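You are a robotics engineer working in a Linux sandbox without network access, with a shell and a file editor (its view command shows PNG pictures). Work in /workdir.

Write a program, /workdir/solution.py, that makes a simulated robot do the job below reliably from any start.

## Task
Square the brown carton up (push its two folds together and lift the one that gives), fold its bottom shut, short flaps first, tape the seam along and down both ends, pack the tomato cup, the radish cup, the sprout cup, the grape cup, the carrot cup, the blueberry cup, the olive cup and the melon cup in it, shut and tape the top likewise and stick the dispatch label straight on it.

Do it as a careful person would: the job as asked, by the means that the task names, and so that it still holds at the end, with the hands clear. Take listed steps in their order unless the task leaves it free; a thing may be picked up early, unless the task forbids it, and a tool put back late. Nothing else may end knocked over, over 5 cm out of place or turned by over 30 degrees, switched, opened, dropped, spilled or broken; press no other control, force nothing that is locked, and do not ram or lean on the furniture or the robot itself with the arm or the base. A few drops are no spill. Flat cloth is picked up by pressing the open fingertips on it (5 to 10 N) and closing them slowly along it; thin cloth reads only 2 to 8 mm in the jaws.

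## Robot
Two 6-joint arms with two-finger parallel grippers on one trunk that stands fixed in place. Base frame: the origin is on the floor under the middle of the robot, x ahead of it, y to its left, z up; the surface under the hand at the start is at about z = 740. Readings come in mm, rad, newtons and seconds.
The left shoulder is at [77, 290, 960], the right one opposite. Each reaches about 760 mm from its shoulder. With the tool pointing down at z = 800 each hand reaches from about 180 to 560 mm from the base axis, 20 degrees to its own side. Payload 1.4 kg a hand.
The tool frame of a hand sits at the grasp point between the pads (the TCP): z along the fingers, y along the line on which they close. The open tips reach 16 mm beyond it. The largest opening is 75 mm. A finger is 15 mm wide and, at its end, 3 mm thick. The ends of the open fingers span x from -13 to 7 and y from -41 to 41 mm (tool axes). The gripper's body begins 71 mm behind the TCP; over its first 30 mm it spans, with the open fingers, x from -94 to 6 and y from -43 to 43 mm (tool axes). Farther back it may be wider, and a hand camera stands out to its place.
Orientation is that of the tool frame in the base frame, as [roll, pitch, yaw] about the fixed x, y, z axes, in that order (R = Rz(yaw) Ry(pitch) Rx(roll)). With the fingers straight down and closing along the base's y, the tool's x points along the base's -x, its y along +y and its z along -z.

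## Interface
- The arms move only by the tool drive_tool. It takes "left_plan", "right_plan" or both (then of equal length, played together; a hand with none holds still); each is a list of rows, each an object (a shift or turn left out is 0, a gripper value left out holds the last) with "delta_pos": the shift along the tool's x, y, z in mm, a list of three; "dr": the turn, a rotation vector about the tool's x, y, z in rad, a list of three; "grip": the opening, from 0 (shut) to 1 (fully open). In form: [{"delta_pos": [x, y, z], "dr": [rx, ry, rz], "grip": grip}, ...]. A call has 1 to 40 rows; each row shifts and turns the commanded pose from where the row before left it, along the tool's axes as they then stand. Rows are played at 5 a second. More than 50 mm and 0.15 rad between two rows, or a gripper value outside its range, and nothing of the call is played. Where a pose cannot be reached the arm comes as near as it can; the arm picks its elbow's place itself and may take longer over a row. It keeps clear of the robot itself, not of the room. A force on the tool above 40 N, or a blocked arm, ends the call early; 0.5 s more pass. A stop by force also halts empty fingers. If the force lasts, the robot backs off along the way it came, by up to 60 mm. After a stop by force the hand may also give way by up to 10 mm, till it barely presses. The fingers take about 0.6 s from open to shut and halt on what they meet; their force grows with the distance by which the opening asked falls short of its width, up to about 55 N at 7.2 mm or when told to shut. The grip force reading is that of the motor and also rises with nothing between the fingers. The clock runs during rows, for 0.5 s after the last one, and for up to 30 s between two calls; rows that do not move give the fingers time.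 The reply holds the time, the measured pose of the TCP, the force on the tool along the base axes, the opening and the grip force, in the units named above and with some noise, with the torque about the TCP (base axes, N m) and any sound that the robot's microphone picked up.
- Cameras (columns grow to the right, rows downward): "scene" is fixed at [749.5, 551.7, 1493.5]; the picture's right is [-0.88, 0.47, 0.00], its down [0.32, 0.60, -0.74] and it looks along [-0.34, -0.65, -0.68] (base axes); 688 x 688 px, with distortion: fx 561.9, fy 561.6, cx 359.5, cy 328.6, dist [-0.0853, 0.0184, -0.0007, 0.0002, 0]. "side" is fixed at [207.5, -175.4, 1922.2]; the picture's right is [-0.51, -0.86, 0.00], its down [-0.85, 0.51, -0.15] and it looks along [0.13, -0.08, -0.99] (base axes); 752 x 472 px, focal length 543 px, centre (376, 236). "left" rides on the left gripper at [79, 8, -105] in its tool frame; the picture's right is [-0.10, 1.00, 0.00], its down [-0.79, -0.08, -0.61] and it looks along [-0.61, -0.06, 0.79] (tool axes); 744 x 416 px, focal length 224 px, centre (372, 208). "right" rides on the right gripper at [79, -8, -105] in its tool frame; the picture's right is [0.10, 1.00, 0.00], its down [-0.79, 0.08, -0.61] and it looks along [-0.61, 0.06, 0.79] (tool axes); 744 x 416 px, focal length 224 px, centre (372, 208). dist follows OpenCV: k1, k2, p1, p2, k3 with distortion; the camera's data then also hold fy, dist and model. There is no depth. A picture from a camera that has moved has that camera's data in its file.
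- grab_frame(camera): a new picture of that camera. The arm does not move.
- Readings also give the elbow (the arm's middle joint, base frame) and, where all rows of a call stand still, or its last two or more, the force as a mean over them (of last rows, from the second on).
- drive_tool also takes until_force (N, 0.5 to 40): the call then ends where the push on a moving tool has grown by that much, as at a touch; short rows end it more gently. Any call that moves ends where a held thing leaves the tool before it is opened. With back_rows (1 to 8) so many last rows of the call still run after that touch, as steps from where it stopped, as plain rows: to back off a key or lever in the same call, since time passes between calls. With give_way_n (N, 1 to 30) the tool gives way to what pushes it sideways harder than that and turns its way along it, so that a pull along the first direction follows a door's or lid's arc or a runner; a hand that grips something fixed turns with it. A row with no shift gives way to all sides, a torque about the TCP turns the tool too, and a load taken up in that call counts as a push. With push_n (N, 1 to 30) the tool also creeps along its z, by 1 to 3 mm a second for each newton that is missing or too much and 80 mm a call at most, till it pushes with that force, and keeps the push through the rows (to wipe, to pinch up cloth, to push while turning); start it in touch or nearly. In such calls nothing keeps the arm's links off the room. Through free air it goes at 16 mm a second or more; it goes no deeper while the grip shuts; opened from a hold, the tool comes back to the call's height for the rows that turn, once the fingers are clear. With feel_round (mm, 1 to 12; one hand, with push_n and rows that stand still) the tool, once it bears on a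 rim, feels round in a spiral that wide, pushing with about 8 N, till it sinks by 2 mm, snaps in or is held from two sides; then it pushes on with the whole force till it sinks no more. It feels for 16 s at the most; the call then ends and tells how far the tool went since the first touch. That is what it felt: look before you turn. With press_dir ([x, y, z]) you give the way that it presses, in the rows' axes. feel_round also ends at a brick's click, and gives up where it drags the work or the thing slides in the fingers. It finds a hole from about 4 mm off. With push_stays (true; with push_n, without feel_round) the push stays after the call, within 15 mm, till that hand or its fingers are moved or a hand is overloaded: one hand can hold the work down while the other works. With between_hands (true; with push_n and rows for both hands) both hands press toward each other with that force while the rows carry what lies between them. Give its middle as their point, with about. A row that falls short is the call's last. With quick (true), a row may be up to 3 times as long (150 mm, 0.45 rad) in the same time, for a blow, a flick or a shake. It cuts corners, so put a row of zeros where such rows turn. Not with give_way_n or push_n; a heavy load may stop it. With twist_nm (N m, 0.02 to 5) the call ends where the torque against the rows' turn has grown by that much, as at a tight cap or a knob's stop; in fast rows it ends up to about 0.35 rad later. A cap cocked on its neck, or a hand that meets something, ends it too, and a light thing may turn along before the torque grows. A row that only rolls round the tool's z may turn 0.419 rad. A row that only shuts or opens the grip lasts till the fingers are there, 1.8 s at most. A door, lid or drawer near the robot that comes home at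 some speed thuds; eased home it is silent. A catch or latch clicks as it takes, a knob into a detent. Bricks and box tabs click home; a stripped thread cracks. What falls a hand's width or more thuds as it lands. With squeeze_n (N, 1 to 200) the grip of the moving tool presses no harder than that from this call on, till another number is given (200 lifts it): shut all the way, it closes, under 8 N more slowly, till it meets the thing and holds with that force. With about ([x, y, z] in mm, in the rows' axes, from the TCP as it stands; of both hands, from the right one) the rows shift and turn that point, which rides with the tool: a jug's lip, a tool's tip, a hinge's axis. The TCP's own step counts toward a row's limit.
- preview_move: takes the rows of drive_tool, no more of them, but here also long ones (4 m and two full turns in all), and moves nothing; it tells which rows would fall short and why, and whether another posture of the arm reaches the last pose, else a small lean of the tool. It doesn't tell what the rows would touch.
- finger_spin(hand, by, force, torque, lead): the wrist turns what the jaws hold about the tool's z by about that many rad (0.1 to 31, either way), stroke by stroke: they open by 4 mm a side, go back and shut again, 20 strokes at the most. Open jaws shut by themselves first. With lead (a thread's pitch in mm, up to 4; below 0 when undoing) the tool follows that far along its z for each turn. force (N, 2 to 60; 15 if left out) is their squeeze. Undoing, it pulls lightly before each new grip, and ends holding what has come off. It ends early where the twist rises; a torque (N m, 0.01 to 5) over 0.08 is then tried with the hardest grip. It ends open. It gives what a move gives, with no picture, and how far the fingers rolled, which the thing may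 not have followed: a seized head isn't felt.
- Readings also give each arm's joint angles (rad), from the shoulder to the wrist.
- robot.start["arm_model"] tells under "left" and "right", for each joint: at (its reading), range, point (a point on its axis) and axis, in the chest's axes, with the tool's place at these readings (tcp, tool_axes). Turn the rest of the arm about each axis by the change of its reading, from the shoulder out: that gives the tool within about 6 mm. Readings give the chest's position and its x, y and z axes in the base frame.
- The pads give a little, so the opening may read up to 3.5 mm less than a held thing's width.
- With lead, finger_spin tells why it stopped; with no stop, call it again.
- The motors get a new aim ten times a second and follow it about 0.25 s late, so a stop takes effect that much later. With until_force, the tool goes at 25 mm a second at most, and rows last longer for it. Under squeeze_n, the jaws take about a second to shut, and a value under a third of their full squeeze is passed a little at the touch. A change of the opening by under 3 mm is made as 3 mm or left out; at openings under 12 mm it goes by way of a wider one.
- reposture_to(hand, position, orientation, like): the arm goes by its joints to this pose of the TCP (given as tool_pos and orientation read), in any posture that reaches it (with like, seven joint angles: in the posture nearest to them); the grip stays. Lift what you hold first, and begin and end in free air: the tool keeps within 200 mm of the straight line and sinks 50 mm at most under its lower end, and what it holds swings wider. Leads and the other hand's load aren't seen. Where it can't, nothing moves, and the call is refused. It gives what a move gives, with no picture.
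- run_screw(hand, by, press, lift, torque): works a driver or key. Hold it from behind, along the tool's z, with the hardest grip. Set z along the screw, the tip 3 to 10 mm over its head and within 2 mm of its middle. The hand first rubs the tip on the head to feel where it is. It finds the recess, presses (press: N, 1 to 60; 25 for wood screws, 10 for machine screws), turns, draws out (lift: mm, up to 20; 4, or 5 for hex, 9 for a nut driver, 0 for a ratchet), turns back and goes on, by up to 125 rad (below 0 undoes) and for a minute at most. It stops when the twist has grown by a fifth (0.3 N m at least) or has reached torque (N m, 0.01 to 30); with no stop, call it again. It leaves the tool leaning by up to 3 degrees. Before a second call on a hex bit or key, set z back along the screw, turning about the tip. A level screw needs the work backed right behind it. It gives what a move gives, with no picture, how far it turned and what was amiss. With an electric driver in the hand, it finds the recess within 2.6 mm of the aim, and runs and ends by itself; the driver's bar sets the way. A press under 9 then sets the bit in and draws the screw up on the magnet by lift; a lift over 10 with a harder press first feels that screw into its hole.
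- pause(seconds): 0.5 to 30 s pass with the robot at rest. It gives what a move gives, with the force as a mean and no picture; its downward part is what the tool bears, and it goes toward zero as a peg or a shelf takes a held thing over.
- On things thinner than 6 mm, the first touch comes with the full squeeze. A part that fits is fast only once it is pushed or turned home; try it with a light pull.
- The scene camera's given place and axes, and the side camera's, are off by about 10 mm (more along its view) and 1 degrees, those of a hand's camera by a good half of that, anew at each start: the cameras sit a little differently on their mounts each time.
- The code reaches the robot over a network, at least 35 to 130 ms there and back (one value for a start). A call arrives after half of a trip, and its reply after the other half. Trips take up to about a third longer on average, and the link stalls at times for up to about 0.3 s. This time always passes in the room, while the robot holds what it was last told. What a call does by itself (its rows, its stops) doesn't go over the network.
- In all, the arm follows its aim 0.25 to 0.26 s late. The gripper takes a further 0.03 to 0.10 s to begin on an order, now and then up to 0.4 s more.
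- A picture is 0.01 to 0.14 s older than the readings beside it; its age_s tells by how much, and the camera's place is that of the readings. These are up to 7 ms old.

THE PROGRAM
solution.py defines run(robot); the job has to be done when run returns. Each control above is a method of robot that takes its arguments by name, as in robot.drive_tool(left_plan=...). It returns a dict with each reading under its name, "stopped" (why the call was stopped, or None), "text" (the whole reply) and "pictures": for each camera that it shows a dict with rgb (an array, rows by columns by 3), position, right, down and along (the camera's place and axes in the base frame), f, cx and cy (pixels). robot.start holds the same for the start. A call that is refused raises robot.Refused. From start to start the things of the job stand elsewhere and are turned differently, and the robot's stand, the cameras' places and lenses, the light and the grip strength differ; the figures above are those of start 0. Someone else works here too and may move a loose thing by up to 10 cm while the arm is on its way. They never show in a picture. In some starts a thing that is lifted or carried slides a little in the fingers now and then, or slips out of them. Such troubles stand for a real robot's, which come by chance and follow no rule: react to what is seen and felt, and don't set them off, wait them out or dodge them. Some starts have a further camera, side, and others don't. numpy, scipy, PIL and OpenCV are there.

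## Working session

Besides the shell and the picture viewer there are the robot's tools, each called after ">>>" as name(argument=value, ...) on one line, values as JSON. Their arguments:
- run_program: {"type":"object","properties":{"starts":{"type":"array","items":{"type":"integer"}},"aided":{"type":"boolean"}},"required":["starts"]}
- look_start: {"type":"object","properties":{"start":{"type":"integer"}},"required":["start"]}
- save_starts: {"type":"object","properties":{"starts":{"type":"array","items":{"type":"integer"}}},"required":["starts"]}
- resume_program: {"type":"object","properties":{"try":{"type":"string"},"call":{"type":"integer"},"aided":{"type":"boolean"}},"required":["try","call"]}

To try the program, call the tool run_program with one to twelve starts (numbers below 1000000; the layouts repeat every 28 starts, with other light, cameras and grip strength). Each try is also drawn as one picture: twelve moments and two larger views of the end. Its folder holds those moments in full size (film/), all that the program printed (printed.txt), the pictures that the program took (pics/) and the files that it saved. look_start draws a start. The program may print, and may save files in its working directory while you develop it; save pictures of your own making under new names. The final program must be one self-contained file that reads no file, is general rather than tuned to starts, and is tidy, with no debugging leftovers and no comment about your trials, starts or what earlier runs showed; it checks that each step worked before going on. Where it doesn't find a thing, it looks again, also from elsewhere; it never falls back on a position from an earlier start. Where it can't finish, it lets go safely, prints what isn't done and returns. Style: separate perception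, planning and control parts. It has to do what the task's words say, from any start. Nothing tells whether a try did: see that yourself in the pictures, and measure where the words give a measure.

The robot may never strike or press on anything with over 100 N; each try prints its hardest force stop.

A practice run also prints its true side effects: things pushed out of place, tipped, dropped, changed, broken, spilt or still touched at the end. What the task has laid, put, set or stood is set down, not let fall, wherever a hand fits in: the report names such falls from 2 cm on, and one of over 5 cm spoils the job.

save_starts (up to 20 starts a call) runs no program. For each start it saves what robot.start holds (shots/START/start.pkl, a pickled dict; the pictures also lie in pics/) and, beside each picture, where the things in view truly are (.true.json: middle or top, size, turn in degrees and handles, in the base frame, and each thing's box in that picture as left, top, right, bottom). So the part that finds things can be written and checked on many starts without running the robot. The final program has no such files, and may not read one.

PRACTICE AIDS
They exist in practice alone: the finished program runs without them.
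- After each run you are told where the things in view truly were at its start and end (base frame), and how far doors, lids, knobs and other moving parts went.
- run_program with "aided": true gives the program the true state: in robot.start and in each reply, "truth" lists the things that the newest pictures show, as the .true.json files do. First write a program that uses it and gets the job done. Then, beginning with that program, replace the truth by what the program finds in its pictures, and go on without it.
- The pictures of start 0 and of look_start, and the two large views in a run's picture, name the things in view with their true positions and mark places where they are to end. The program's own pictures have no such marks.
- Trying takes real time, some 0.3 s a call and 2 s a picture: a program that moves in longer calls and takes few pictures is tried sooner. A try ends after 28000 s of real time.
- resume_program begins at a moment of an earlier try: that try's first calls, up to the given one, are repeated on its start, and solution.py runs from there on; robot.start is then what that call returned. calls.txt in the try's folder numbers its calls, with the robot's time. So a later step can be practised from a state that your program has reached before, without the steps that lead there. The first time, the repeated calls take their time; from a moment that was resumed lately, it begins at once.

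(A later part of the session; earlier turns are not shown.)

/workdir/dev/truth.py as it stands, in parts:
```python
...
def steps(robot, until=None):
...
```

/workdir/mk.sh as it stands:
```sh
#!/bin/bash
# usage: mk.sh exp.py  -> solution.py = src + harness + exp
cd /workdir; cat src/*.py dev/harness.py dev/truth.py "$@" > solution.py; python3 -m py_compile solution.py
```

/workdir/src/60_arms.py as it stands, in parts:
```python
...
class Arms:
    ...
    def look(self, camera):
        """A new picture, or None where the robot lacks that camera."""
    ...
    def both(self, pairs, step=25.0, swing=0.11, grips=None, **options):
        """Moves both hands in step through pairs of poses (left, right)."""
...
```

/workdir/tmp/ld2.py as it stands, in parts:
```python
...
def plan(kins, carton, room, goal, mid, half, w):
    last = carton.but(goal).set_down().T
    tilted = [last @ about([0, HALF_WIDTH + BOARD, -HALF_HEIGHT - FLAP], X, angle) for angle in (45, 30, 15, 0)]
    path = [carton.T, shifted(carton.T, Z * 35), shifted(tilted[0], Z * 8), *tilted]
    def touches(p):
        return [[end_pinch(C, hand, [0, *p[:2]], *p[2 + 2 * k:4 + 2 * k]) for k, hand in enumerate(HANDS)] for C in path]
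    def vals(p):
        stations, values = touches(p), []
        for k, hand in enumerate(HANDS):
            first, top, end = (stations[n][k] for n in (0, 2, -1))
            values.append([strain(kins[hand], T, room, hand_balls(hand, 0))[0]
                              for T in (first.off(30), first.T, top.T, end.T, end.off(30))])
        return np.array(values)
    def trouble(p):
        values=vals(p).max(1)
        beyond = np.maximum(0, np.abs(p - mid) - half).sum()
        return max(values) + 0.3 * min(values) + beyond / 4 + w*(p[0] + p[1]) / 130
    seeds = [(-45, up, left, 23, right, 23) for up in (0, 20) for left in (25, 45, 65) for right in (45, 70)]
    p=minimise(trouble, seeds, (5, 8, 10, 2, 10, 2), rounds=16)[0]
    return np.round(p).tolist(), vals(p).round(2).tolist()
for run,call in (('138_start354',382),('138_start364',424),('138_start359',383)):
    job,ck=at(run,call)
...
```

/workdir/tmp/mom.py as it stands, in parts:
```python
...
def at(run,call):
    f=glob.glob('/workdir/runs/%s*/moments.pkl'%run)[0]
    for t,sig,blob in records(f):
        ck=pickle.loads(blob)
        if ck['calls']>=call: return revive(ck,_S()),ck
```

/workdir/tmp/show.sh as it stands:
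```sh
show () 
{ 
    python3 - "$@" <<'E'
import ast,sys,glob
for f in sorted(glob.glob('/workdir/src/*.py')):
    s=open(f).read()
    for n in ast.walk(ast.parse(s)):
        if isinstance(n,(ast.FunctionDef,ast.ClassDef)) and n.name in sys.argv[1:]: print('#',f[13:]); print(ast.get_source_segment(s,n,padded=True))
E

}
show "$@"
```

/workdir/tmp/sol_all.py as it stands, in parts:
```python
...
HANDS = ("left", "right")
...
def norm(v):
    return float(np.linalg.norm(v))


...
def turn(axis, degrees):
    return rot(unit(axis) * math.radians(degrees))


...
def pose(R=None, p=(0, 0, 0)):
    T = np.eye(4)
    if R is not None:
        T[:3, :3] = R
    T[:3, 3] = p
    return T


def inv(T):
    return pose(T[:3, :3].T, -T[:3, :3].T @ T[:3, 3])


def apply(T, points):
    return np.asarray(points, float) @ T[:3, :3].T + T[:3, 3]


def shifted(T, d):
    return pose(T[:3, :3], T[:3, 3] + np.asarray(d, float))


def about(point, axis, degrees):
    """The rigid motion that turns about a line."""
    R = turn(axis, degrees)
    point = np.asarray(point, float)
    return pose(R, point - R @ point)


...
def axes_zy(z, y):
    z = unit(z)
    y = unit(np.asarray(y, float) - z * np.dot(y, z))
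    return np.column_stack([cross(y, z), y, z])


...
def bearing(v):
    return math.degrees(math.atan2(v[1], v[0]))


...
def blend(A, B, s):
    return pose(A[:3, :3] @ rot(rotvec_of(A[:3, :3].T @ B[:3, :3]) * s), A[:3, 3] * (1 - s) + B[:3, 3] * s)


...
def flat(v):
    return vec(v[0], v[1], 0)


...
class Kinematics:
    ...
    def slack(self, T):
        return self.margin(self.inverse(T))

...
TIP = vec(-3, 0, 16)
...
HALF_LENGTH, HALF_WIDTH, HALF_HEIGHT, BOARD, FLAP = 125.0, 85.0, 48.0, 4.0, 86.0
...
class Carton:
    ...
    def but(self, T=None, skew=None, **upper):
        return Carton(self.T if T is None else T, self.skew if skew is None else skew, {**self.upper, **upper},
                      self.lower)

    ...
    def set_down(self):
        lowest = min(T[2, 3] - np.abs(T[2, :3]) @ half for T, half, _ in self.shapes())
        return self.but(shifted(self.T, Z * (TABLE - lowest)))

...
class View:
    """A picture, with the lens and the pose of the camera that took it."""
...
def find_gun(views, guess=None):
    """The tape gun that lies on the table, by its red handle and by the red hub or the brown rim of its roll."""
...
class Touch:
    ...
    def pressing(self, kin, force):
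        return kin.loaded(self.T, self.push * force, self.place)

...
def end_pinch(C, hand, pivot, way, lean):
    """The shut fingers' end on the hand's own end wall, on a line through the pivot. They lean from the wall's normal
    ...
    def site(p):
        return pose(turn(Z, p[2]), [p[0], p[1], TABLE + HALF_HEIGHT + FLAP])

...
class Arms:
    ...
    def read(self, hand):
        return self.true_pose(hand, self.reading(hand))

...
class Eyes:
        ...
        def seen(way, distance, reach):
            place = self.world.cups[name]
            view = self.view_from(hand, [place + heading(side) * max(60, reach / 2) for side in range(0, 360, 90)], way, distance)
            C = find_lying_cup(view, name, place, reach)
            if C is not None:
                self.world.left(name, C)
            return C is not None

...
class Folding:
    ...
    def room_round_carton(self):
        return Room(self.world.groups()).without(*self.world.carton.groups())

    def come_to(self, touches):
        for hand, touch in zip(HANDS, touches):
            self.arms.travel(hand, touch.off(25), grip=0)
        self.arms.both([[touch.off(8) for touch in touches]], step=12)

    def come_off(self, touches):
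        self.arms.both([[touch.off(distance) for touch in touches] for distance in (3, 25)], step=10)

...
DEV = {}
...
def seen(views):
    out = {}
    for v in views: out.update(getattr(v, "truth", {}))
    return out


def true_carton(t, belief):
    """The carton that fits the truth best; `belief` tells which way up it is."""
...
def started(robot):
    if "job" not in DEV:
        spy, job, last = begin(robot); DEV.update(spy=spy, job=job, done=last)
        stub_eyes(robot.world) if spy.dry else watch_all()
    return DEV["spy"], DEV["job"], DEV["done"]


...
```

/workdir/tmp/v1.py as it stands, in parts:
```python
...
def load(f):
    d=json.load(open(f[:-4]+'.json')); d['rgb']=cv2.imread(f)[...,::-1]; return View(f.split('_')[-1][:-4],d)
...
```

View /workdir/tmp/m.png

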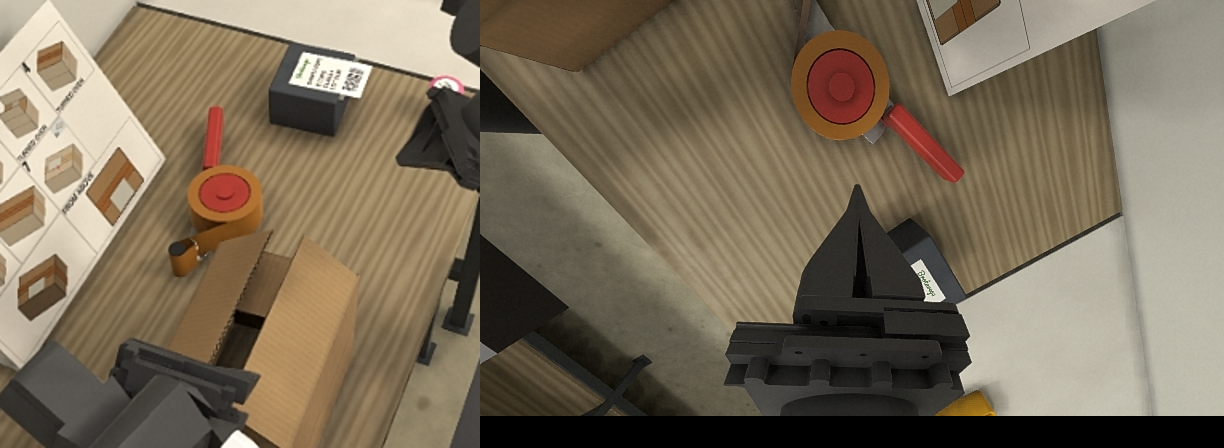

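```bash
cd /workdir && cat src/*.py > tmp/lib.py; sed -n '/^class View/,/def rays/p' src/40_views.py | head -40; sed -n '186,275p' src/52_grips.py; sed -n '/def lift_gun/,/def take_gun/p' src/72_handling.py; cat runs/143_start370/pics/368_scene.json | tr -d '\n ' | cut -c1-400; cat tmp/mom.py
```

```text
class View:
    """A picture, with the lens and the pose of the camera that took it."""

    def __init__(self, camera, picture):
        self.camera = camera
        self.rgb = np.asarray(picture["rgb"], np.float32)
        self.rgb *= 200 / max(float(np.percentile(self.rgb[::4, ::4], 98)), 5.0)
        self.focal = vec(picture["f"], picture.get("fy", picture["f"]))
        self.centre = vec(picture["cx"], picture["cy"])
        self.dist = np.array(picture.get("dist", np.zeros(5)), float)
        self.T = self.given = pose(axes_zx(picture["along"], picture["right"]), picture["position"])
        self.joints = self.torques = self.mount = None
        self.robot, self.tint, self.doubt = np.zeros((0, 4)), TABLE_HUES, 2.0

    @property
    def eye(self):
        return self.T[:3, 3]

    def hues(self):
        """How much redder and how much bluer than the table each pixel is. Shade does not change these."""
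        smooth = np.log(cv2.GaussianBlur(self.rgb, (0, 0), 0.7) + 3)
        return (smooth[..., ::2] - smooth[..., 1:2] - self.tint).astype(np.float32)

    def shows(self, points, margin=2.0):
        """Which points are in the picture and not behind the robot's arms."""
        return self.inside(self.project(points), margin) & ~screened(self.eye, points, self.robot)

    def project(self, points, T=None):
        """The pixels of points; those behind the camera or far off its axis land outside the picture."""
        T = self.T if T is None else T
        local = (np.asarray(points, float) - T[:3, 3]) @ T[:3, :3]
        depth = np.maximum(local[..., 2], 1e-3)
        x, y = np.clip(local[..., 0] / depth, -3, 3), np.clip(local[..., 1] / depth, -3, 3)
        if self.dist.any():
            k1, k2, p1, p2, k3 = self.dist
            r = x * x + y * y
            s = 1 + r * (k1 + r * (k2 + r * k3))
            x, y = x * s + 2 * p1 * x * y + p2 * (r + 2 * x * x), y * s + p1 * (r + 2 * y * y) + 2 * p2 * x * y
        return np.stack([x, y], -1) * self.focal + self.centre


    return poses(minimise(trouble, [(0, lean, 4, roll) for lean in (5, 40) for roll in (6, 14)], (3, 4, 2, 3), rounds=12)[0])


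CARRY_GRIP = pose(axes_zy(-Z, Y), [15, 0, 0])
TAPING_GRIP = pose(axes_zy(-Z, -Y), [40, 0, 0])
SLANTED_GRIPS = [pose(turn(Y, -20) @ axes_zy(-Z, Y * side)) for side in (1, -1)]


def gun_strain(kin, room, grip):
    return max(strain(kin, shifted(grip, Z * up), room, hand_balls("right", 52), want=12)[0] for up in (0, 110))


def plan_gun_roll(kin, world, room, G):
    """How to roll a gun from its rim onto its plate: the strain, the grip, and the pose in which to let it go."""
    fingers, things, head = hand_balls("right", 52), room.without("table"), Room({"head": gun_shapes(G)[1:]})

    def grip_at(p):
        return inv(G) @ down(apply(G, X * 10), bearing(G[:3, 0]) + 180 * p[4], p[3])

    def tipping(p):
        T = blend(lying_gun(vec(*p[:2], 0), p[2], True), lying_gun(vec(*p[:2], 0), p[2]), 0.65)
        return shifted(T, Z * (TABLE + 3 - min(map(lowest, gun_shapes(T)))))

    def trouble(p):
        grip, T, lying = grip_at(p), tipping(p), lying_gun(vec(*p[:2], 0), p[2])
        hands = [T @ grip, backed(T @ grip, 70), G @ grip, shifted(G @ grip, Z * 110)]
        values = [strain(kin, hand, room, fingers, want=16)[0] for hand in hands]
        values += [1 + world.overhang(apply(lying, GUN_BALLS[:, :3])) / 50, gun_strain(kin, room, lying @ CARRY_GRIP),
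                   1 - min(things.clearance(placed(way, GUN_BALLS)) for way in (T, lying)) / 60,
                   1 - min(head.clearance(placed(shifted(G @ grip, Z * up), fingers)) for up in (0, 40, 80)) / 20]
        return max(0.2, *values) + 0.3 * np.mean(np.maximum(values, 0)) + abs(p[3]) / 300

    seeds = [(*(kin.base + heading(aside) * far)[:2], way, lean, flip)
             for aside in (-50, -30, -10) for far in (330, 410) for way in range(0, 360, 30)
             for lean in (-20, 20) for flip in (0, 1)]
    p, value = minimise(trouble, seeds, (30, 30, 12, 10, 0), rounds=20)
    return value, grip_at(p), tipping(p)


def handiest_grip(kin, room, grips, places):
    """The grip that suits the gun best at all of the places. A slanted one is for a gun that has fallen into a corner."""
    def trouble(grip):
        beyond_reach = any(kin.slack(within_wrist(kin, G @ grip)) < 0.03 for G in places)
        return max(0.5, *(gun_strain(kin, room, G @ grip) for G in places)) + 3 * beyond_reach + 0.3 * (grip[2, 2] > -0.99)

    return min(grips, key=trouble)


def within_wrist(kin, T):
    """A grip from above, turned a little if the wrist is at its end. The thing turns along as the fingers shut."""
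    return max((pose(turn(Z, angle) @ T[:3, :3], T[:3, 3]) for angle in (0, -3, 3, -6, 6)), key=lambda T: min(kin.slack(T), 0.06))


def gun_space(G):
    """Balls round the lying gun and the hand that takes it, with room to spare."""
    balls = [placed(G, GUN_BALLS)] + [placed(G @ grip, hand_balls("right", 52)) for grip in (CARRY_GRIP, TAPING_GRIP)]
    return np.vstack(balls) + vec(0, 0, 0, 10)


def plan_gun_rest(kin, world, keep_out):
    """A place for the lying gun where the hand can leave it and take it again the other way round. Cups can give way."""
    room = Room(world.groups()).without("gun", *world.cups)
    things, cups = room.without("table").plus(work=keep_out), Room({"cups": list(map(cup_shape, world.cups.values()))})

    def gun_at_rest(p):
        return pose(turn(Z, p[2]), [p[0], p[1], TABLE + GUN_HEIGHT])

    def trouble(p):
        G = gun_at_rest(p)
        values = [gun_strain(kin, room, G @ grip) for grip in (CARRY_GRIP, TAPING_GRIP)]
        values += [1 - things.clearance(placed(G, GUN_BALLS)) / 30,
                   1 + world.overhang(apply(G, [[40, 0, 0], [128, 26, 0], [200, -10, 0]])) / 40]
        return max(0.2, *values) + 0.2 * ramp(cups.clearance(gun_space(G)), 14, -10) + norm(p[:2] - home[:2]) / 3000

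    home = world.gun[:3, 3]
    seeds = [(home[0] + x, home[1] + y, bearing(home + vec(x, y, 0) - kin.base) + yaw)
             for x in (-110, -40, 30, 100) for y in (-270, -200, -130, -60, 10) for yaw in (-110, -80, 80, 100)]
    return gun_at_rest(minimise(trouble, seeds, (30, 30, 12), rounds=24)[0])
    def lift_gun(self, grip, sure):
        """False if the gun is no longer seen where it was, or the fingers have not met its handle."""
        arms, hand = self.arms, "right"
        T = within_wrist(arms.kin[hand], self.world.gun @ grip)
        arms.travel(hand, shifted(T, Z * 110), grip=52)
        arms.move(hand, shifted(T, Z * 45))
        arms.settle(hand, shifted(T, Z * 45))
        seen = find_gun([arms.look(hand)], self.world.gun)
        if sure if seen is None else gap(seen, self.world.gun)[0] < 14:
            arms.move(hand, shifted(arms.aim[hand], -Z * 45), step=15)
            arms.grip(hand, 0, 2, squeeze_n=200)
            if 17 < arms.opening(hand) < 34:
                self.world.taken("tape gun")
                self.gun_grip, arms.load[hand] = grip, gun_load(grip)
                self.eyes.hub = hub_mask(arms.look(hand))
            else:
                arms.let_go(hand, 52)
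        arms.move(hand, shifted(T, Z * 90), step=15)
        return arms.load[hand] is not NO_LOAD

    def take_gun(self, *grips, goal=None):
{"position":[161.6,422.7,1807.8],"right":[-0.9235,-0.3837,0.0],"down":[-0.3224,0.7759,-0.5422],"along":[0.208,-0.5007,-0.8403],"f":580.8,"cx":359.5,"cy":328.6,"fy":580.4,"dist":[-0.0853,0.0184,-0.0007,0.0002,0],"model":"radial","age_s":0.046}
import sys,pickle,re,glob; sys.path.insert(0,'/workdir/tmp')
from lib import *
np.set_printoptions(precision=2,suppress=True,linewidth=200)
src=open('/workdir/dev/harness.py').read()
exec(src[src.index('def records'):src.index('def begin')])
class _S:
    truth={}; start={}
def at(run,call):
    f=glob.glob('/workdir/runs/%s*/moments.pkl'%run)[0]
    for t,sig,blob in records(f):
        ck=pickle.loads(blob)
        if ck['calls']>=call: return revive(ck,_S()),ck
```

```bash
cd /workdir && cat > tmp/g370.py <<'EOF'
exec(open('tmp/mom.py').read())
import json, lib
from PIL import Image
job,ck=at('138_start354',382)
def view(run,name):
    d=json.load(open(f'runs/{run}/pics/{name}.json')); d['rgb']=np.array(Image.open(f'runs/{run}/pics/{name}.png').convert('RGB'))
    return View(name.split('_')[1],d)
v=[view('143_start370',n) for n in ('361_right','368_scene','369_side')]
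G=find_gun(v,None); print(G)
pickle.dump(G,open('tmp/g370.pkl','wb'))
kin=job.arms.kin['right']; print(kin.base, norm(flat(G[:3,3]-kin.base)), bearing(G[:3,3]-kin.base), bearing(G[:3,0]))
for along in (-20,0,15,40):
  for side in (1,-1):
    for pitch in (-30,-15,0,15,30):
      row=[]
      for roll in (-30,-20,-10,0,10,20,30):
        g=pose(turn(X,roll)@turn(Y,pitch)@axes_zy(-Z,Y*side),[along,0,0])
        row.append(min(kin.slack(shifted(G@g,Z*u)) for u in (0,110)))
      if max(row)>0.03: print(along,side,pitch,np.round(row,2))
EOF
python3 tmp/g370.py; bash tmp/show.sh gun_shapes lying_gun; grep -n "^GUN" src/35_things.py
```

```text
[[  -0.34   -0.94    0.    662.06]
 [   0.94   -0.34    0.   -496.64]
 [   0.      0.      1.    769.  ]
 [   0.      0.      0.      1.  ]]
[  60.12 -300.08  919.2 ] 633.2230537325046 -18.084601224532197 109.8415727862301
-20 -1 30 [ 0.27 -9.   -9.   -9.   -9.   -9.   -9.  ]
0 -1 30 [ 0.46 -9.   -9.   -9.   -9.   -9.   -9.  ]
15 -1 30 [ 0.56 -0.07 -9.   -9.   -9.   -9.   -9.  ]
40 1 30 [ 0.04  0.01 -0.01 -9.   -9.   -9.   -9.  ]
40 -1 15 [ 0.28 -9.   -9.   -9.   -9.   -9.   -9.  ]
40 -1 30 [ 0.71  0.31 -9.   -9.   -9.   -9.   -9.  ]
# 35_things.py
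def lying_gun(place, way, on_rim=False):
    """The frame of a gun that lies on its plate or, as it may after a fall, on the rim of its roll."""
    T = pose(turn(Y, -21) @ turn(X, -90), Z * 32) if on_rim else pose(None, Z * GUN_HEIGHT)
    return pose(turn(Z, way), flat(place) + Z * TABLE) @ T
# 35_things.py
def gun_shapes(G):
    return [box(G, [60, 12, 20]), drum(G @ pose(None, [128, 26, 2]), 55, 30), drum(G @ pose(None, ROLLER), 15, 28),
            box(G @ pose(turn(Z, -55), [197, 0, 0]), [55, 16, 28]), box(G @ pose(None, [150, -10, -27]), [85, 35, 2])]
12:GUN_HEIGHT, GUN_WEIGHT, GUN_CENTRE = 29.0, 4.0, vec(95, 15, 0)
13:GUN_BALLS = np.array([[-45, 0, 0, 22], [-15, 0, 0, 22], [128, 26, 0, 52], [100, 50, 0, 30], [154, 50, 0, 30],
```

View /workdir/runs/143_start373/film.png

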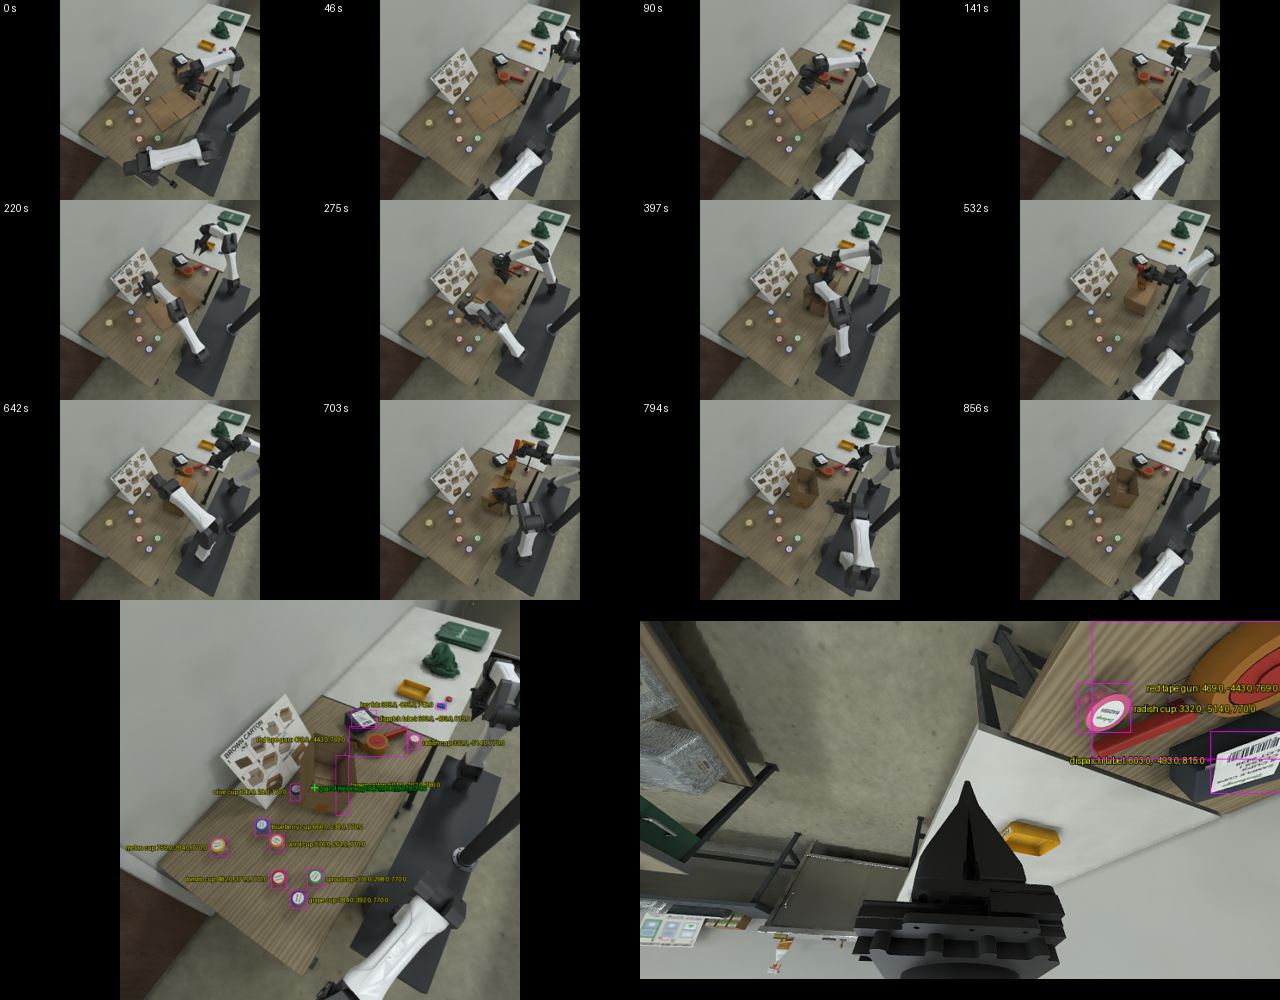

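```bash
cd /workdir && cat > tmp/ldc.py <<'EOF'
import sys,glob
for d in sorted(glob.glob('runs/%s_*'%sys.argv[1])):
    L=[l.split() for l in open(d+'/calls.txt') if l[0].isdigit()]
    t=[float(l[1]) for l in L]; out=[]
    for k in range(3,len(L)-3):
        dt=[t[j]-t[j-1] for j in range(k-2,k+3)]
        if all(L[j][3]=='drive_tool' for j in range(k-2,k+3)) and 8.2<dt[2]<9.2 and 1<dt[1]<1.9 and 0.7<dt[0]<1.5 and dt[3]<4 and dt[4]<2.3: out.append((int(L[k][0]),round(t[k]),[round(x,1) for x in dt]))
    print(d,out)
EOF
python3 tmp/ldc.py 143; ls runs/143_start373/pics | sort -n | tail -36 | grep png | tr '\n' ' '; tail -32 runs/143_start373/calls.txt | tr '\n' ';'
```

```text
runs/143_start366 [(391, 836, [1.0, 1.1, 8.6, 1.2, 1.4])]
runs/143_start368 [(423, 863, [1.0, 1.2, 8.5, 1.2, 1.5])]
runs/143_start369 [(392, 827, [1.0, 1.2, 8.7, 1.4, 1.4]), (418, 886, [1.1, 1.4, 8.6, 1.2, 1.5])]
runs/143_start370 []
runs/143_start371 [(430, 868, [1.0, 1.3, 8.7, 1.6, 1.4])]
runs/143_start372 [(377, 815, [1.1, 1.3, 8.6, 1.7, 1.4])]
runs/143_start373 [(377, 779, [1.0, 1.2, 8.6, 1.7, 1.4])]
runs/143_start374 [(361, 768, [1.0, 1.2, 8.6, 1.2, 1.4])]
runs/143_start375 [(381, 799, [0.9, 1.2, 8.6, 1.8, 1.3])]
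runs/143_start376 [(412, 856, [0.9, 1.2, 8.6, 1.4, 1.3])]
runs/143_start377 [(464, 964, [1.0, 1.3, 8.7, 1.4, 1.4])]
runs/143_start378 [(412, 863, [1.0, 1.2, 8.6, 1.2, 1.4])]
366_side.png 368_right.png 372_right.png 375_right.png 379_right.png 403_left.png 405_right.png 406_scene.png 407_side.png 409_right.png 420_left.png 423_right.png 424_scene.png 425_side.png 427_left.png 429_right.png 430_scene.png 431_side.png 362 741.0 s drive_tool;363 745.5 s drive_tool;364 745.6 s grab_frame;365 753.6 s drive_tool;366 753.6 s grab_frame;367 753.7 s grab_frame;368 753.8 s grab_frame;369 756.5 s drive_tool;370 756.5 s grab_frame;371 758.1 s drive_tool;372 761.5 s drive_tool;373 762.6 s drive_tool;374 768.1 s drive_tool;375 769.1 s drive_tool;376 770.3 s drive_tool;377 778.9 s drive_tool;378 780.6 s drive_tool;379 782.0 s drive_tool;380 790.6 s drive_tool;381 790.7 s grab_frame;382 794.2 s drive_tool;383 794.2 s grab_frame;384 794.3 s grab_frame;385 794.4 s grab_frame;386 818.3 s drive_tool;387 818.3 s grab_frame;388 819.7 s drive_tool;389 819.7 s grab_frame;390 819.8 s grab_frame;391 819.9 s grab_frame;392 852.1 s drive_tool;393 856.0 s drive_tool;
```

```bash
cd /workdir && cat > dev/x20.py <<'EOF'


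def run(robot):
    steps(robot, "turn_over")
EOF
./mk.sh dev/x20.py; sed -n 131,145p dev/truth.py; grep -n "def peek" -A10 dev/truth.py; sed -n '/    def both/,/^$/p' src/60_arms.py; sed -n '/    def loaded/,/^$/p' src/20_kinematics.py; grep -n "^TIP\|^HALF_\|^FLAP\|^BOARD" src/*.py
```

```text
def steps(robot, until=None):
    spy, job, last = started(robot)
    names = [f.__name__ for _, f in job.steps()]
    for name in names[names.index(last) + 1 if last in names else 0:]:
        log("=====", name)
        try: getattr(job, name)()
        except Trouble as e: print("FAILED in", name, "call", spy.calls, e); log(traceback.format_exc()); DEV["failed"] = True; break
        except Exception: print("FAILED in", name, "call", spy.calls, "".join(traceback.format_exc().splitlines(True)[-7:])); DEV["failed"] = True; break
        DEV["done"] = name; checkpoint(job, name)
        if name == until: break
    return spy, job


def why(kin, T, room, tool_balls, skip=None):
    q = kin.inverse(T)
62:def peek(job, tag="", cams=("scene", "side")):
63-    """Prints the true carton."""
64-    if DEV["spy"].dry: return job.world.carton
65-    c = true_carton(seen([v for v in map(job.arms.look, cams) if v]), DEV.get("peeked") or job.world.carton); print("  ", tag, show(c)); DEV["peeked"] = c
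66-    return c
67-
68-
69-
70-def watch(name, report):
71-    f = globals()[name]
72-    def g(*a, **k):
    def both(self, pairs, step=25.0, swing=0.11, grips=None, **options):
        """Moves both hands in step through pairs of poses (left, right)."""
        paths, last = {hand: [] for hand in HANDS}, [self.aim[hand] for hand in HANDS]
        for pair in pairs:
            count = max(len(between(a, [b], step, swing)) for a, b in zip(last, pair))
            for hand, a, b in zip(HANDS, last, pair):
                paths[hand] += [blend(a, b, (k + 1) / count) for k in range(count)]
            last = pair
        self.follow(paths, grips, **options)

    def loaded(self, T, force, point):
        """The pose to command so that the soft arm, standing at T, exerts this force (N) at the point."""
        q = self.inverse(T)
        if q is None:
            return T
        return self.forward(q + self.torques(q, force, point) / self.STIFFNESS) @ inv(self.forward(q)) @ T
src/30_body.py:6:TIP = vec(-3, 0, 16)
src/35_things.py:7:HALF_LENGTH, HALF_WIDTH, HALF_HEIGHT, BOARD, FLAP = 125.0, 85.0, 48.0, 4.0, 86.0
```

>>> run_program(starts=[373,369], aided=true)

```text
start 373: the program ran to its end; ended at 831 s after 396 calls; force stops 0; side effects: none; picture: runs/144_start373/film.png
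truly, at the start (base frame, mm): tomato cup middle [482.0, 371.0, 770.0], turned 51.0 degrees; brown carton inside top [419.0, 79.0, 828.0], turned -113.0 degrees; radish cup middle [332.0, -514.0, 770.0], turned -168.0 degrees; sprout cup middle [376.0, 298.0, 770.0], turned -93.0 degrees; grape cup middle [384.0, 392.0, 770.0], turned 114.0 degrees; carrot cup middle [576.0, 261.0, 770.0], turned 0.0 degrees; blueberry cup middle [666.0, 238.0, 770.0], turned -51.0 degrees; olive cup middle [629.0, 66.0, 770.0], turned -99.0 degrees; melon cup middle [755.0, 394.0, 770.0], turned -133.0 degrees; dispatch label middle [603.0, -493.0, 815.0], turned -119.0 degrees; brown carton back bottom flap middle [308.0, -58.0, 752.0], turned to 0.0 degrees (shut 90.0, open 0.0); brown carton right bottom flap middle [296.0, -97.0, 745.0], turned to -0.0 degrees (shut 90.0, open 0.0); brown carton back wall middle [392.0, -94.0, 752.0], turned to 178.0 degrees (shut 90.0, open 0.0); brown carton front bottom flap middle [374.0, 98.0, 742.0], turned to 0.0 degrees (shut 90.0, open 0.0); brown carton back top flap middle [476.0, -129.0, 752.0], turned to 0.0 degrees (shut 90.0, open 0.0); brown carton left bottom flap middle [393.0, 134.0, 749.0], turned to 0.0 degrees (shut 90.0, open 0.0)
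truly, at the end (base frame, mm): brown carton middle [304.0, 41.0, 790.0], turned 85.0 degrees; tomato cup middle [482.0, 371.0, 770.0], turned 51.0 degrees; brown carton inside top [390.0, 33.0, 748.0], turned 85.0 degrees; radish cup middle [332.0, -514.0, 770.0], turned -168.0 degrees; sprout cup middle [376.0, 298.0, 770.0], turned -93.0 degrees; grape cup middle [384.0, 392.0, 770.0], turned 114.0 degrees; carrot cup middle [576.0, 261.0, 770.0], turned 0.0 degrees; blueberry cup middle [666.0, 238.0, 770.0], turned -51.0 degrees; olive cup middle [647.0, 27.0, 770.0], turned -102.0 degrees; melon cup middle [755.0, 394.0, 770.0], turned -133.0 degrees; dispatch label middle [603.0, -493.0, 815.0], turned -119.0 degrees; brown carton left top flap middle [379.0, -95.0, 877.0], turned to 1.2 degrees (shut 90.0, open 0.0); brown carton front top flap middle [305.0, 41.0, 881.0], turned to 1.2 degrees (shut 90.0, open 0.0); brown carton right top flap middle [401.0, 156.0, 877.0], turned to 0.6 degrees (shut 90.0, open 0.0); brown carton left wall middle [379.0, -96.0, 790.0], turned to 91.9 degrees (shut 90.0, open 0.0); brown carton back top flap middle [475.0, 20.0, 881.0], turned to 0.8 degrees (shut 90.0, open 0.0)
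truly, parts that move: brown carton back bottom flap turns from 90 (shut) to 0 (open) degrees: 0 at the start, -10.1 to 90.3 on the way, 90.1 at the end; brown carton right bottom flap turns from 90 (shut) to 0 (open) degrees: -0 at the start, -0 to 156 on the way, 92.9 at the end; brown carton back wall turns from 90 (shut) to 0 (open) degrees: 178 at the start, 45 to 178 on the way, 88.1 at the end; brown carton front bottom flap turns from 90 (shut) to 0 (open) degrees: 0 at the start, -1.6 to 90.6 on the way, 90.2 at the end; brown carton back top flap turns from 90 (shut) to 0 (open) degrees: 0 at the start, -2.6 to 8.8 on the way, 0.8 at the end; brown carton left bottom flap turns from 90 (shut) to 0 (open) degrees: 0 at the start, 0 to 150.8 on the way, 89.9 at the end; brown carton left wall turns from 90 (shut) to 0 (open) degrees: 2 at the start, 2 to 120.6 on the way, 91.9 at the end; brown carton left top flap turns from 90 (shut) to 0 (open) degrees: 0 at the start, 0 to 3.2 on the way, 1.2 at the end
[survey 58] [ready_gun 93] [square_up 175] [stand_up 190] [seal_bottom 367] [turn_over 396]

start 369: the program ran to its end; ended at 922 s after 426 calls; force stops 0; side effects: none; picture: runs/144_start369/film.png
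truly, at the start (base frame, mm): brown carton middle [366.0, 57.0, 742.0], turned -105.0 degrees; tomato cup middle [211.0, 199.0, 770.0], turned -89.0 degrees; brown carton inside top [325.0, 68.0, 828.0], turned -105.0 degrees; radish cup middle [240.0, -665.0, 770.0], turned -138.0 degrees; sprout cup middle [317.0, 260.0, 770.0], turned 127.0 degrees; grape cup middle [232.0, 356.0, 770.0], turned 128.0 degrees; carrot cup middle [565.0, -39.0, 770.0], turned -180.0 degrees; blueberry cup middle [604.0, 282.0, 770.0], turned 138.0 degrees; olive cup middle [500.0, 235.0, 770.0], turned 29.0 degrees; melon cup middle [632.0, 164.0, 770.0], turned 107.0 degrees; dispatch label middle [389.0, -623.0, 815.0], turned -72.0 degrees; brown carton back wall middle [322.0, -107.0, 752.0], turned to 178.0 degrees (shut 90.0, open 0.0); brown carton back bottom flap middle [234.0, -84.0, 752.0], turned to 0.0 degrees (shut 90.0, open 0.0); brown carton back top flap middle [410.0, -131.0, 752.0], turned to 0.0 degrees (shut 90.0, open 0.0); brown carton front bottom flap middle [278.0, 80.0, 742.0], turned to 0.0 degrees (shut 90.0, open 0.0); brown carton front top flap middle [454.0, 33.0, 742.0], turned to 0.0 degrees (shut 90.0, open 0.0)
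truly, at the end (base frame, mm): brown carton middle [308.0, 38.0, 790.0], turned 85.0 degrees; tomato cup middle [211.0, 199.0, 770.0], turned -89.0 degrees; brown carton inside top [394.0, 30.0, 748.0], turned 85.0 degrees; radish cup middle [240.0, -665.0, 770.0], turned -138.0 degrees; sprout cup middle [317.0, 260.0, 770.0], turned 127.0 degrees; grape cup middle [232.0, 356.0, 770.0], turned 128.0 degrees; carrot cup middle [350.0, 375.0, 770.0], turned -161.0 degrees; blueberry cup middle [604.0, 282.0, 770.0], turned 138.0 degrees; olive cup middle [476.0, 325.0, 770.0], turned 70.0 degrees; melon cup middle [632.0, 164.0, 770.0], turned 107.0 degrees; dispatch label middle [389.0, -623.0, 815.0], turned -72.0 degrees; brown carton left top flap middle [382.0, -98.0, 877.0], turned to 1.4 degrees (shut 90.0, open 0.0); brown carton right top flap middle [405.0, 153.0, 877.0], turned to -0.1 degrees (shut 90.0, open 0.0); brown carton front top flap middle [308.0, 38.0, 881.0], turned to 1.2 degrees (shut 90.0, open 0.0); brown carton back top flap middle [479.0, 16.0, 881.0], turned to 1.4 degrees (shut 90.0, open 0.0); brown carton left wall middle [382.0, -99.0, 790.0], turned to 92.1 degrees (shut 90.0, open 0.0)
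truly, parts that move: brown carton back wall turns from 90 (shut) to 0 (open) degrees: 178 at the start, 45 to 178 on the way, 87.9 at the end; brown carton back bottom flap turns from 90 (shut) to 0 (open) degrees: 0 at the start, -8.5 to 90.4 on the way, 90.2 at the end; brown carton back top flap turns from 90 (shut) to 0 (open) degrees: 0 at the start, -1.9 to 6.8 on the way, 1.4 at the end; brown carton front bottom flap turns from 90 (shut) to 0 (open) degrees: 0 at the start, -6.9 to 90.7 on the way, 90.2 at the end; brown carton front top flap turns from 90 (shut) to 0 (open) degrees: 0 at the start, 0 to 1.2 on the way, 1.2 at the end; brown carton left bottom flap turns from 90 (shut) to 0 (open) degrees: 0 at the start, 0 to 159.7 on the way, 95.4 at the end; brown carton left wall turns from 90 (shut) to 0 (open) degrees: 2 at the start, 2 to 117.8 on the way, 92.1 at the end; brown carton left top flap turns from 90 (shut) to 0 (open) degrees: 0 at the start, 0 to 4.8 on the way, 1.4 at the end
[survey 58] [ready_gun 108] [square_up 190] [stand_up 204] 351 750.2 lift_gun:2804     stopped in row 7 (right hand): the held thing left the tool;
Trouble: the tape gun has slipped out of the right hand
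[seal_bottom 397] [turn_over 426]
```

```bash
cd /workdir && cat > dev/x21.py <<'EOF'


def pinch_path(job, p):
    carton = job.world.carton; goal = job.site @ pose(turn(X, -90), Y * 40)
    last = carton.but(goal).set_down().T
    tilted = [last @ about([0, HALF_WIDTH + BOARD, -HALF_HEIGHT - FLAP], X, angle) for angle in (45, 30, 15, 0)]
    path = [carton.T, shifted(carton.T, Z * 35), shifted(tilted[0], Z * 8), *tilted]
    return [[end_pinch(C, hand, [0, *p[:2]], *p[2 + 2 * k:4 + 2 * k]) for k, hand in enumerate(HANDS)] for C in path]


def run(robot):
    spy, job, last = started(robot)
    arms = job.arms; c0 = job.world.carton
    stations = pinch_path(job, PARAMS)
    pressed = [[touch.pressing(arms.kin[hand], FORCE) for hand, touch in zip(HANDS, touches)] for touches in stations]
    job.folding.come_to(stations[0])
    arms.both(pressed[:1], step=4)
    def tell():
        c = true_carton(seen([arms.look("scene")]), DEV.get("peeked") or c0); DEV["peeked"] = c
        s = "tilt %3.0f yaw %3.0f z %3.0f" % (np.degrees(np.arccos(c.T[2, 2])), bearing(c.T[:3, 0]), c.T[2, 3])
        for h in HANDS:
            loc = inv(c.T) @ arms.read(h); z = loc[:3, 2]
            s += " | %s lean %2.0f F %s" % (apply(loc, TIP).round().astype(int), np.degrees(np.arccos(abs(z[0]))), np.round(arms.reply[h + "_ft_force"]).astype(int))
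        print(s)
    tell()
    for a, b, n in zip(pressed, pressed[1:], (3, 4, 1, 1, 1, 1)):
        for k in range(n):
            arms.both([[blend(x, y, (k + 1) / n) for x, y in zip(a, b)]], step=6); tell()
    job.folding.come_off(stations[-1]); tell()
PARAMS, FORCE = [-60, -16, 44, 25, 49, 25], 6
EOF
grep -n "self.reply\|self.last\b" src/60_arms.py | head -5; sed -n '/    def follow/,/^$/p' src/60_arms.py; ./mk.sh dev/x21.py
```

```text
    def follow(self, paths, grips, **options):
        """Like play, for moves that have to go through. A hand may fall short, but not run into something."""
        why = self.play(paths, grips, **options)
        if why and why != "out of reach":
            raise Trouble(why.split(";")[0])
```

```bash
cd /workdir && grep -n "ft_force" src/*.py dev/harness.py | head -4; sed -n '/    def play/,/^$/p;/    def drive/,/^$/p;/    def read/,/^$/p' src/60_arms.py
```

```text
src/60_arms.py:71:        return np.array(self.state[hand + "_ft_force"], float)
dev/harness.py:34:                s += " %s%s e%s a%.0f F%s o%.1f" % (h[0].upper(), np.round(T[:3, 3]).astype(int), np.round(T[:3, 3] - A[:3, 3]).astype(int), math.degrees(gap(T, A)[1]), np.round(r[h + "_ft_force"]).astype(int), r[h + "_opening"])
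    def reading(self, hand):
        R = Rotation.from_euler("xyz", self.state[hand + "_orientation"]).as_matrix()
        return pose(R, self.state[hand + "_tool_pos"])

    def read(self, hand):
        return self.true_pose(hand, self.reading(hand))

    def drive(self, paths, grips, options):
        """One call of the robot. Gives the number of rows played, and why it ended early or None."""
        plans, moving = {}, [hand for hand, path in paths.items() if gap(self.aim[hand], path[-1])[0] > 0.1]
        for hand, path in paths.items():
            plans[hand + "_plan"] = rows = [self.row_to(hand, T) for T in path]
            if grips.get(hand) is not None:
                rows[0]["grip"] = min(1.0, max(0.0, grips[hand] / FULL_OPENING))
        self.state = self.robot.drive_tool(**plans, **options)
        text, why, played = self.state["text"], self.state["stopped"], len(rows)
        self.heard += " ".join(line for line in text.split("\n") if line.startswith("heard"))
        if why:
            self.resync(*[hand for hand in HANDS if hand in paths or hand + " hand" in why])
            return int(np.clip(int(re.search(r"\d+|$", why).group() or played), 1, played)), why
        self.resync(*[hand for hand in moving if hand + " hand out of reach" in text])
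        return played, "out of reach" if "out of reach" in text else None

    def play(self, paths, grips=None, **options):
        """Plays poses, one a row, for one hand or both. Gives None, or why the move ended early. The robot also stops
        where a finger merely loses touch; then the move goes on."""
        self.heard, aims, alarms = "", dict(self.aim), 0
        while any(paths.values()):
            count = max(map(len, paths.values()))
            paths = {hand: path + path[-1:] * (count - len(path)) for hand, path in paths.items()}
            played, why = self.drive({hand: path[:40] for hand, path in paths.items()}, grips or {}, options)
            if why and "left the tool" not in why:
                return why
            if why:
                hand, alarms = "left" if "left hand" in why else "right", alarms + 1
                self.check_hold(hand, 1.0)
                paths = {h: path + path[-1:] * (2 if alarms < 6 else 0)
                         for h, path in {hand: [aims[hand]] * count, **paths}.items()}
            paths = {hand: path[played:] for hand, path in paths.items()}
        for hand in HANDS:
            self.check_hold(hand)
        return None
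```

```bash
cd /workdir && sed -i 's/arms.reply\[h + "_ft_force"\]/arms.state[h + "_ft_force"]/' dev/x21.py && ./mk.sh dev/x21.py
```

```text
(no output)
```

>>> resume_program(try="138_start354", call=382, aided=true)

```text
start 354: the program ran to its end; ended at 868 s after 31 calls; force stops 0; side effects: none; picture: runs/145_start354/film.png
truly, at the start (base frame, mm): brown carton middle [462.0, 56.0, 742.0], turned -74.0 degrees; tomato cup middle [362.0, 299.0, 770.0], turned -41.0 degrees; brown carton inside top [422.0, 45.0, 828.0], turned -74.0 degrees; radish cup middle [415.0, -525.0, 770.0], turned -127.0 degrees; sprout cup middle [702.0, 201.0, 770.0], turned 4.0 degrees; grape cup middle [732.0, 293.0, 770.0], turned -109.0 degrees; carrot cup middle [450.0, 278.0, 770.0], turned 97.0 degrees; blueberry cup middle [346.0, 421.0, 770.0], turned 170.0 degrees; olive cup middle [524.0, 346.0, 770.0], turned -179.0 degrees; melon cup middle [573.0, 510.0, 770.0], turned -83.0 degrees; dispatch label middle [615.0, -490.0, 815.0], turned -100.0 degrees; brown carton front bottom flap middle [375.0, 32.0, 742.0], turned to 0.0 degrees (shut 90.0, open 0.0); brown carton left bottom flap middle [367.0, 71.0, 749.0], turned to 0.0 degrees (shut 90.0, open 0.0); brown carton back bottom flap middle [421.0, -132.0, 752.0], turned to 0.0 degrees (shut 90.0, open 0.0); brown carton left wall middle [452.0, 95.0, 749.0], turned to 2.0 degrees (shut 90.0, open 0.0); brown carton right bottom flap middle [435.0, -169.0, 745.0], turned to -0.0 degrees (shut 90.0, open 0.0)
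truly, at the end (base frame, mm): brown carton middle [517.0, -78.0, 874.0], turned 91.0 degrees; tomato cup middle [362.0, 299.0, 770.0], turned -41.0 degrees; brown carton inside top [430.0, -80.0, 916.0], turned 91.0 degrees; radish cup middle [499.0, -550.0, 770.0], turned -109.0 degrees; sprout cup middle [702.0, 201.0, 770.0], turned 4.0 degrees; grape cup middle [732.0, 293.0, 770.0], turned -109.0 degrees; carrot cup middle [450.0, 278.0, 770.0], turned 97.0 degrees; blueberry cup middle [346.0, 421.0, 770.0], turned 170.0 degrees; olive cup middle [524.0, 346.0, 770.0], turned -179.0 degrees; melon cup middle [573.0, 510.0, 770.0], turned -83.0 degrees; dispatch label middle [615.0, -490.0, 815.0], turned -100.0 degrees; brown carton right wall middle [427.0, 44.0, 874.0], turned to 91.8 degrees (shut 90.0, open 0.0); brown carton left wall middle [433.0, -209.0, 874.0], turned to 91.8 degrees (shut 90.0, open 0.0); brown carton left bottom flap middle [431.0, -166.0, 916.0], turned to 92.7 degrees (shut 90.0, open 0.0); brown carton right bottom flap middle [430.0, 1.0, 915.0], turned to 94.1 degrees (shut 90.0, open 0.0); brown carton right top flap middle [427.0, 44.0, 786.0], turned to -0.0 degrees (shut 90.0, open 0.0)
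truly, parts that move: brown carton front bottom flap turns from 90 (shut) to 0 (open) degrees: 0 at the start, 0 to 90.2 on the way, 90.2 at the end; brown carton left bottom flap turns from 90 (shut) to 0 (open) degrees: 0 at the start, 0 to 92.8 on the way, 92.7 at the end; brown carton back bottom flap turns from 90 (shut) to 0 (open) degrees: 0 at the start, 0 to 90.3 on the way, 90.3 at the end; brown carton left wall turns from 90 (shut) to 0 (open) degrees: 2 at the start, 2 to 91.8 on the way, 91.8 at the end; brown carton right bottom flap turns from 90 (shut) to 0 (open) degrees: -0 at the start, -0 to 94.1 on the way, 94.1 at the end; brown carton back wall turns from 90 (shut) to 0 (open) degrees: 88.2 at the start, 88.2 to 88.2 on the way, 88.2 at the end; brown carton right wall turns from 90 (shut) to 0 (open) degrees: 91.8 at the start, 91.8 to 91.8 on the way, 91.8 at the end; brown carton right top flap turns from 90 (shut) to 0 (open) degrees: -0 at the start, -0 to -0 on the way, -0 at the end
resumed at 382 off 1.1
tilt   0 yaw -88 z 874 | [-128  -66  -17] lean 26 F [-1 12 -4] | [132 -60 -18] lean 24 F [  3 -13  -2]
tilt   0 yaw -88 z 874 | [-129  -64   -7] lean 26 F [-1  9 -4] | [132 -59  -7] lean 25 F [  2 -10  -3]
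tilt   0 yaw -88 z 874 | [-129  -63    3] lean 27 F [-1 11  2] | [132 -58   4] lean 25 F [  2 -11  -2]
tilt   0 yaw -88 z 874 | [-129  -62   16] lean 27 F [ 1  9 -5] | [132 -58  16] lean 24 F [ 2 -8 -3]
tilt   0 yaw -88 z 874 | [-128  -72   27] lean 27 F [ 0  9 -5] | [132 -68  27] lean 24 F [  3 -11  -3]
tilt   0 yaw -90 z 874 | [-123  -91   42] lean 26 F [-1  2  3] | [131 -81  40] lean 23 F [ 1 -1  0]
tilt   0 yaw -90 z 874 | [-122 -102   53] lean 26 F [ 2 -1 -3] | [131 -93  53] lean 23 F [ 3 -2 -2]
tilt   0 yaw -90 z 874 | [-122 -114   64] lean 26 F [ 2  0 -4] | [ 132 -105   63] lean 23 F [ 2 -1 -1]
tilt   0 yaw -90 z 874 | [-122 -113   56] lean 26 F [0 1 3] | [ 131 -105   58] lean 23 F [0 0 2]
tilt   0 yaw -90 z 874 | [-123  -63   57] lean 26 F [-3 -1  2] | [129 -58  55] lean 23 F [-1  0 -1]
tilt   0 yaw -89 z 874 | [-125  -29   45] lean 24 F [-5  2  4] | [127 -24  43] lean 23 F [-5  4  3]
tilt   1 yaw -88 z 872 | [-123  -17   43] lean 21 F [-2  4 12] | [127 -20  38] lean 21 F [-6 -2  8]
tilt   0 yaw -89 z 874 | [-155    1   14] lean 26 F [ 2  0 -3] | [152   3  16] lean 24 F [-3  3  1]
```

```bash
cd /workdir && python3 - <<'EOF'
s=open('tmp/ld2.py').read()
s=s[:s.index("for run,call in")]+'''
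for run,call in (('138_start354',382),('144_start373',367),('144_start369',397),('138_start359',383)):
    job,ck=at(run,call)
    f=job.folding; goal=job.site @ pose(turn(X, -90), Y * 40)
    print(run, job.world.carton.T[:3,3].round(), job.site[:3,3].round())
    for top in (22,17,12):
        print('  ',*plan(job.arms.kin, job.world.carton, f.room_round_carton(), goal, np.array([-48,10,45,top-3,45,top-3]),np.array([4,7,90,3,90,3]),0))
'''
s=s.replace("(-45, up, left, 23, right, 23) for up in (0, 20)","(-48, 10, left, mid[3]+2, right, mid[3]+2)")
open('tmp/ld2.py','w').write(s)
EOF
python3 tmp/ld2.py
```

```text
138_start354 [399. -82. 874.] [410. -82. 874.]
   [-49.0, 15.0, 38.0, 22.0, 63.0, 21.0] [[0.34, 0.49, 0.47, 0.23, 0.02], [0.24, 0.0, 0.14, 0.14, 0.37]]
   [-47.0, 11.0, 41.0, 16.0, 39.0, 17.0] [[0.46, 0.67, 0.65, 0.41, 0.17], [0.65, 0.42, 0.39, 0.56, 0.66]]
   [-44.0, 7.0, 43.0, 12.0, 53.0, 12.0] [[0.66, 0.89, 0.88, 0.63, 0.37], [1.18, 1.06, 0.93, 0.94, 1.48]]
144_start373 [405. -80. 874.] [410. -82. 874.]
   [-50.0, 16.0, 40.0, 22.0, 49.0, 22.0] [[0.36, 0.59, 0.58, 0.3, 0.08], [0.01, 0.15, 0.12, 0.23, 0.3]]
   [-47.0, 16.0, 41.0, 17.0, 40.0, 16.0] [[0.47, 0.7, 0.68, 0.41, 0.16], [0.39, 0.36, 0.32, 0.5, 0.69]]
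   [-49.0, 8.0, 45.0, 12.0, 62.0, 12.0] [[0.77, 1.01, 0.99, 0.71, 0.41], [0.8, 0.81, 0.65, 0.83, 1.1]]
144_start369 [428. -80. 874.] [410. -82. 874.]
   [-46.0, 15.0, 31.0, 21.0, 53.0, 21.0] [[0.52, 0.66, 0.65, 0.46, 0.27], [0.24, 0.17, 0.14, 0.24, 0.2]]
   [-48.0, 9.0, 33.0, 17.0, 44.0, 17.0] [[0.62, 0.78, 0.77, 0.57, 0.35], [0.79, 0.39, 0.34, 0.49, 0.43]]
   [-44.0, 4.0, 35.0, 9.0, 49.0, 12.0] [[0.89, 1.06, 1.05, 0.86, 0.61], [1.5, 0.96, 0.95, 0.69, 1.54]]
138_start359 [405. -88. 874.] [410. -82. 874.]
   [-45.0, 15.0, 38.0, 22.0, 50.0, 22.0] [[0.48, 0.61, 0.56, 0.31, 0.26], [0.23, 0.19, 0.2, 0.28, 0.25]]
   [-47.0, 10.0, 41.0, 17.0, 50.0, 17.0] [[0.62, 0.78, 0.73, 0.47, 0.37], [0.83, 0.26, 0.39, 0.43, 0.6]]
   [-44.0, 4.0, 43.0, 12.0, 44.0, 13.0] [[0.87, 1.03, 0.97, 0.72, 0.6], [1.35, 0.82, 0.86, 0.57, 1.36]]
```

```bash
cd /workdir && python3 - <<'EOF'
s=open('dev/x21.py').read()
s=s[:s.index("def run(robot)")]+'''def run(robot):
    spy, job, last = started(robot)
    arms = job.arms; c = job.world.carton
    def tips():
        c = true_carton(seen([arms.look("scene")]), job.world.carton)
        return c, [apply(inv(c.T) @ arms.read(h), TIP) for h in HANDS]
    for lean in (27, 24.5, 22, 19.5, 17):
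        job.world.carton = tips()[0].set_down()
        stations = pinch_path(job, [-48, 8, 41, lean, 48, lean])
        pressed = [[touch.pressing(arms.kin[hand], 7) for hand, touch in zip(HANDS, touches)] for touches in stations]
        job.folding.come_to(stations[0])
        arms.both(pressed[:1], step=4)
        _, a = tips()
        arms.both([[blend(x, y, 0.6) for x, y in zip(*pressed[:2])]], step=6)
        c, b = tips()
        print(lean, "tilt %.0f" % np.degrees(np.arccos(c.T[2, 2])), "slid", [round(norm(x - y)) for x, y in zip(a, b)])
        arms.both(pressed[:1], step=6)
        job.folding.come_off(stations[0])
'''
open('dev/x22.py','w').write(s)
EOF
./mk.sh dev/x22.py
```

```text
(no output)
```

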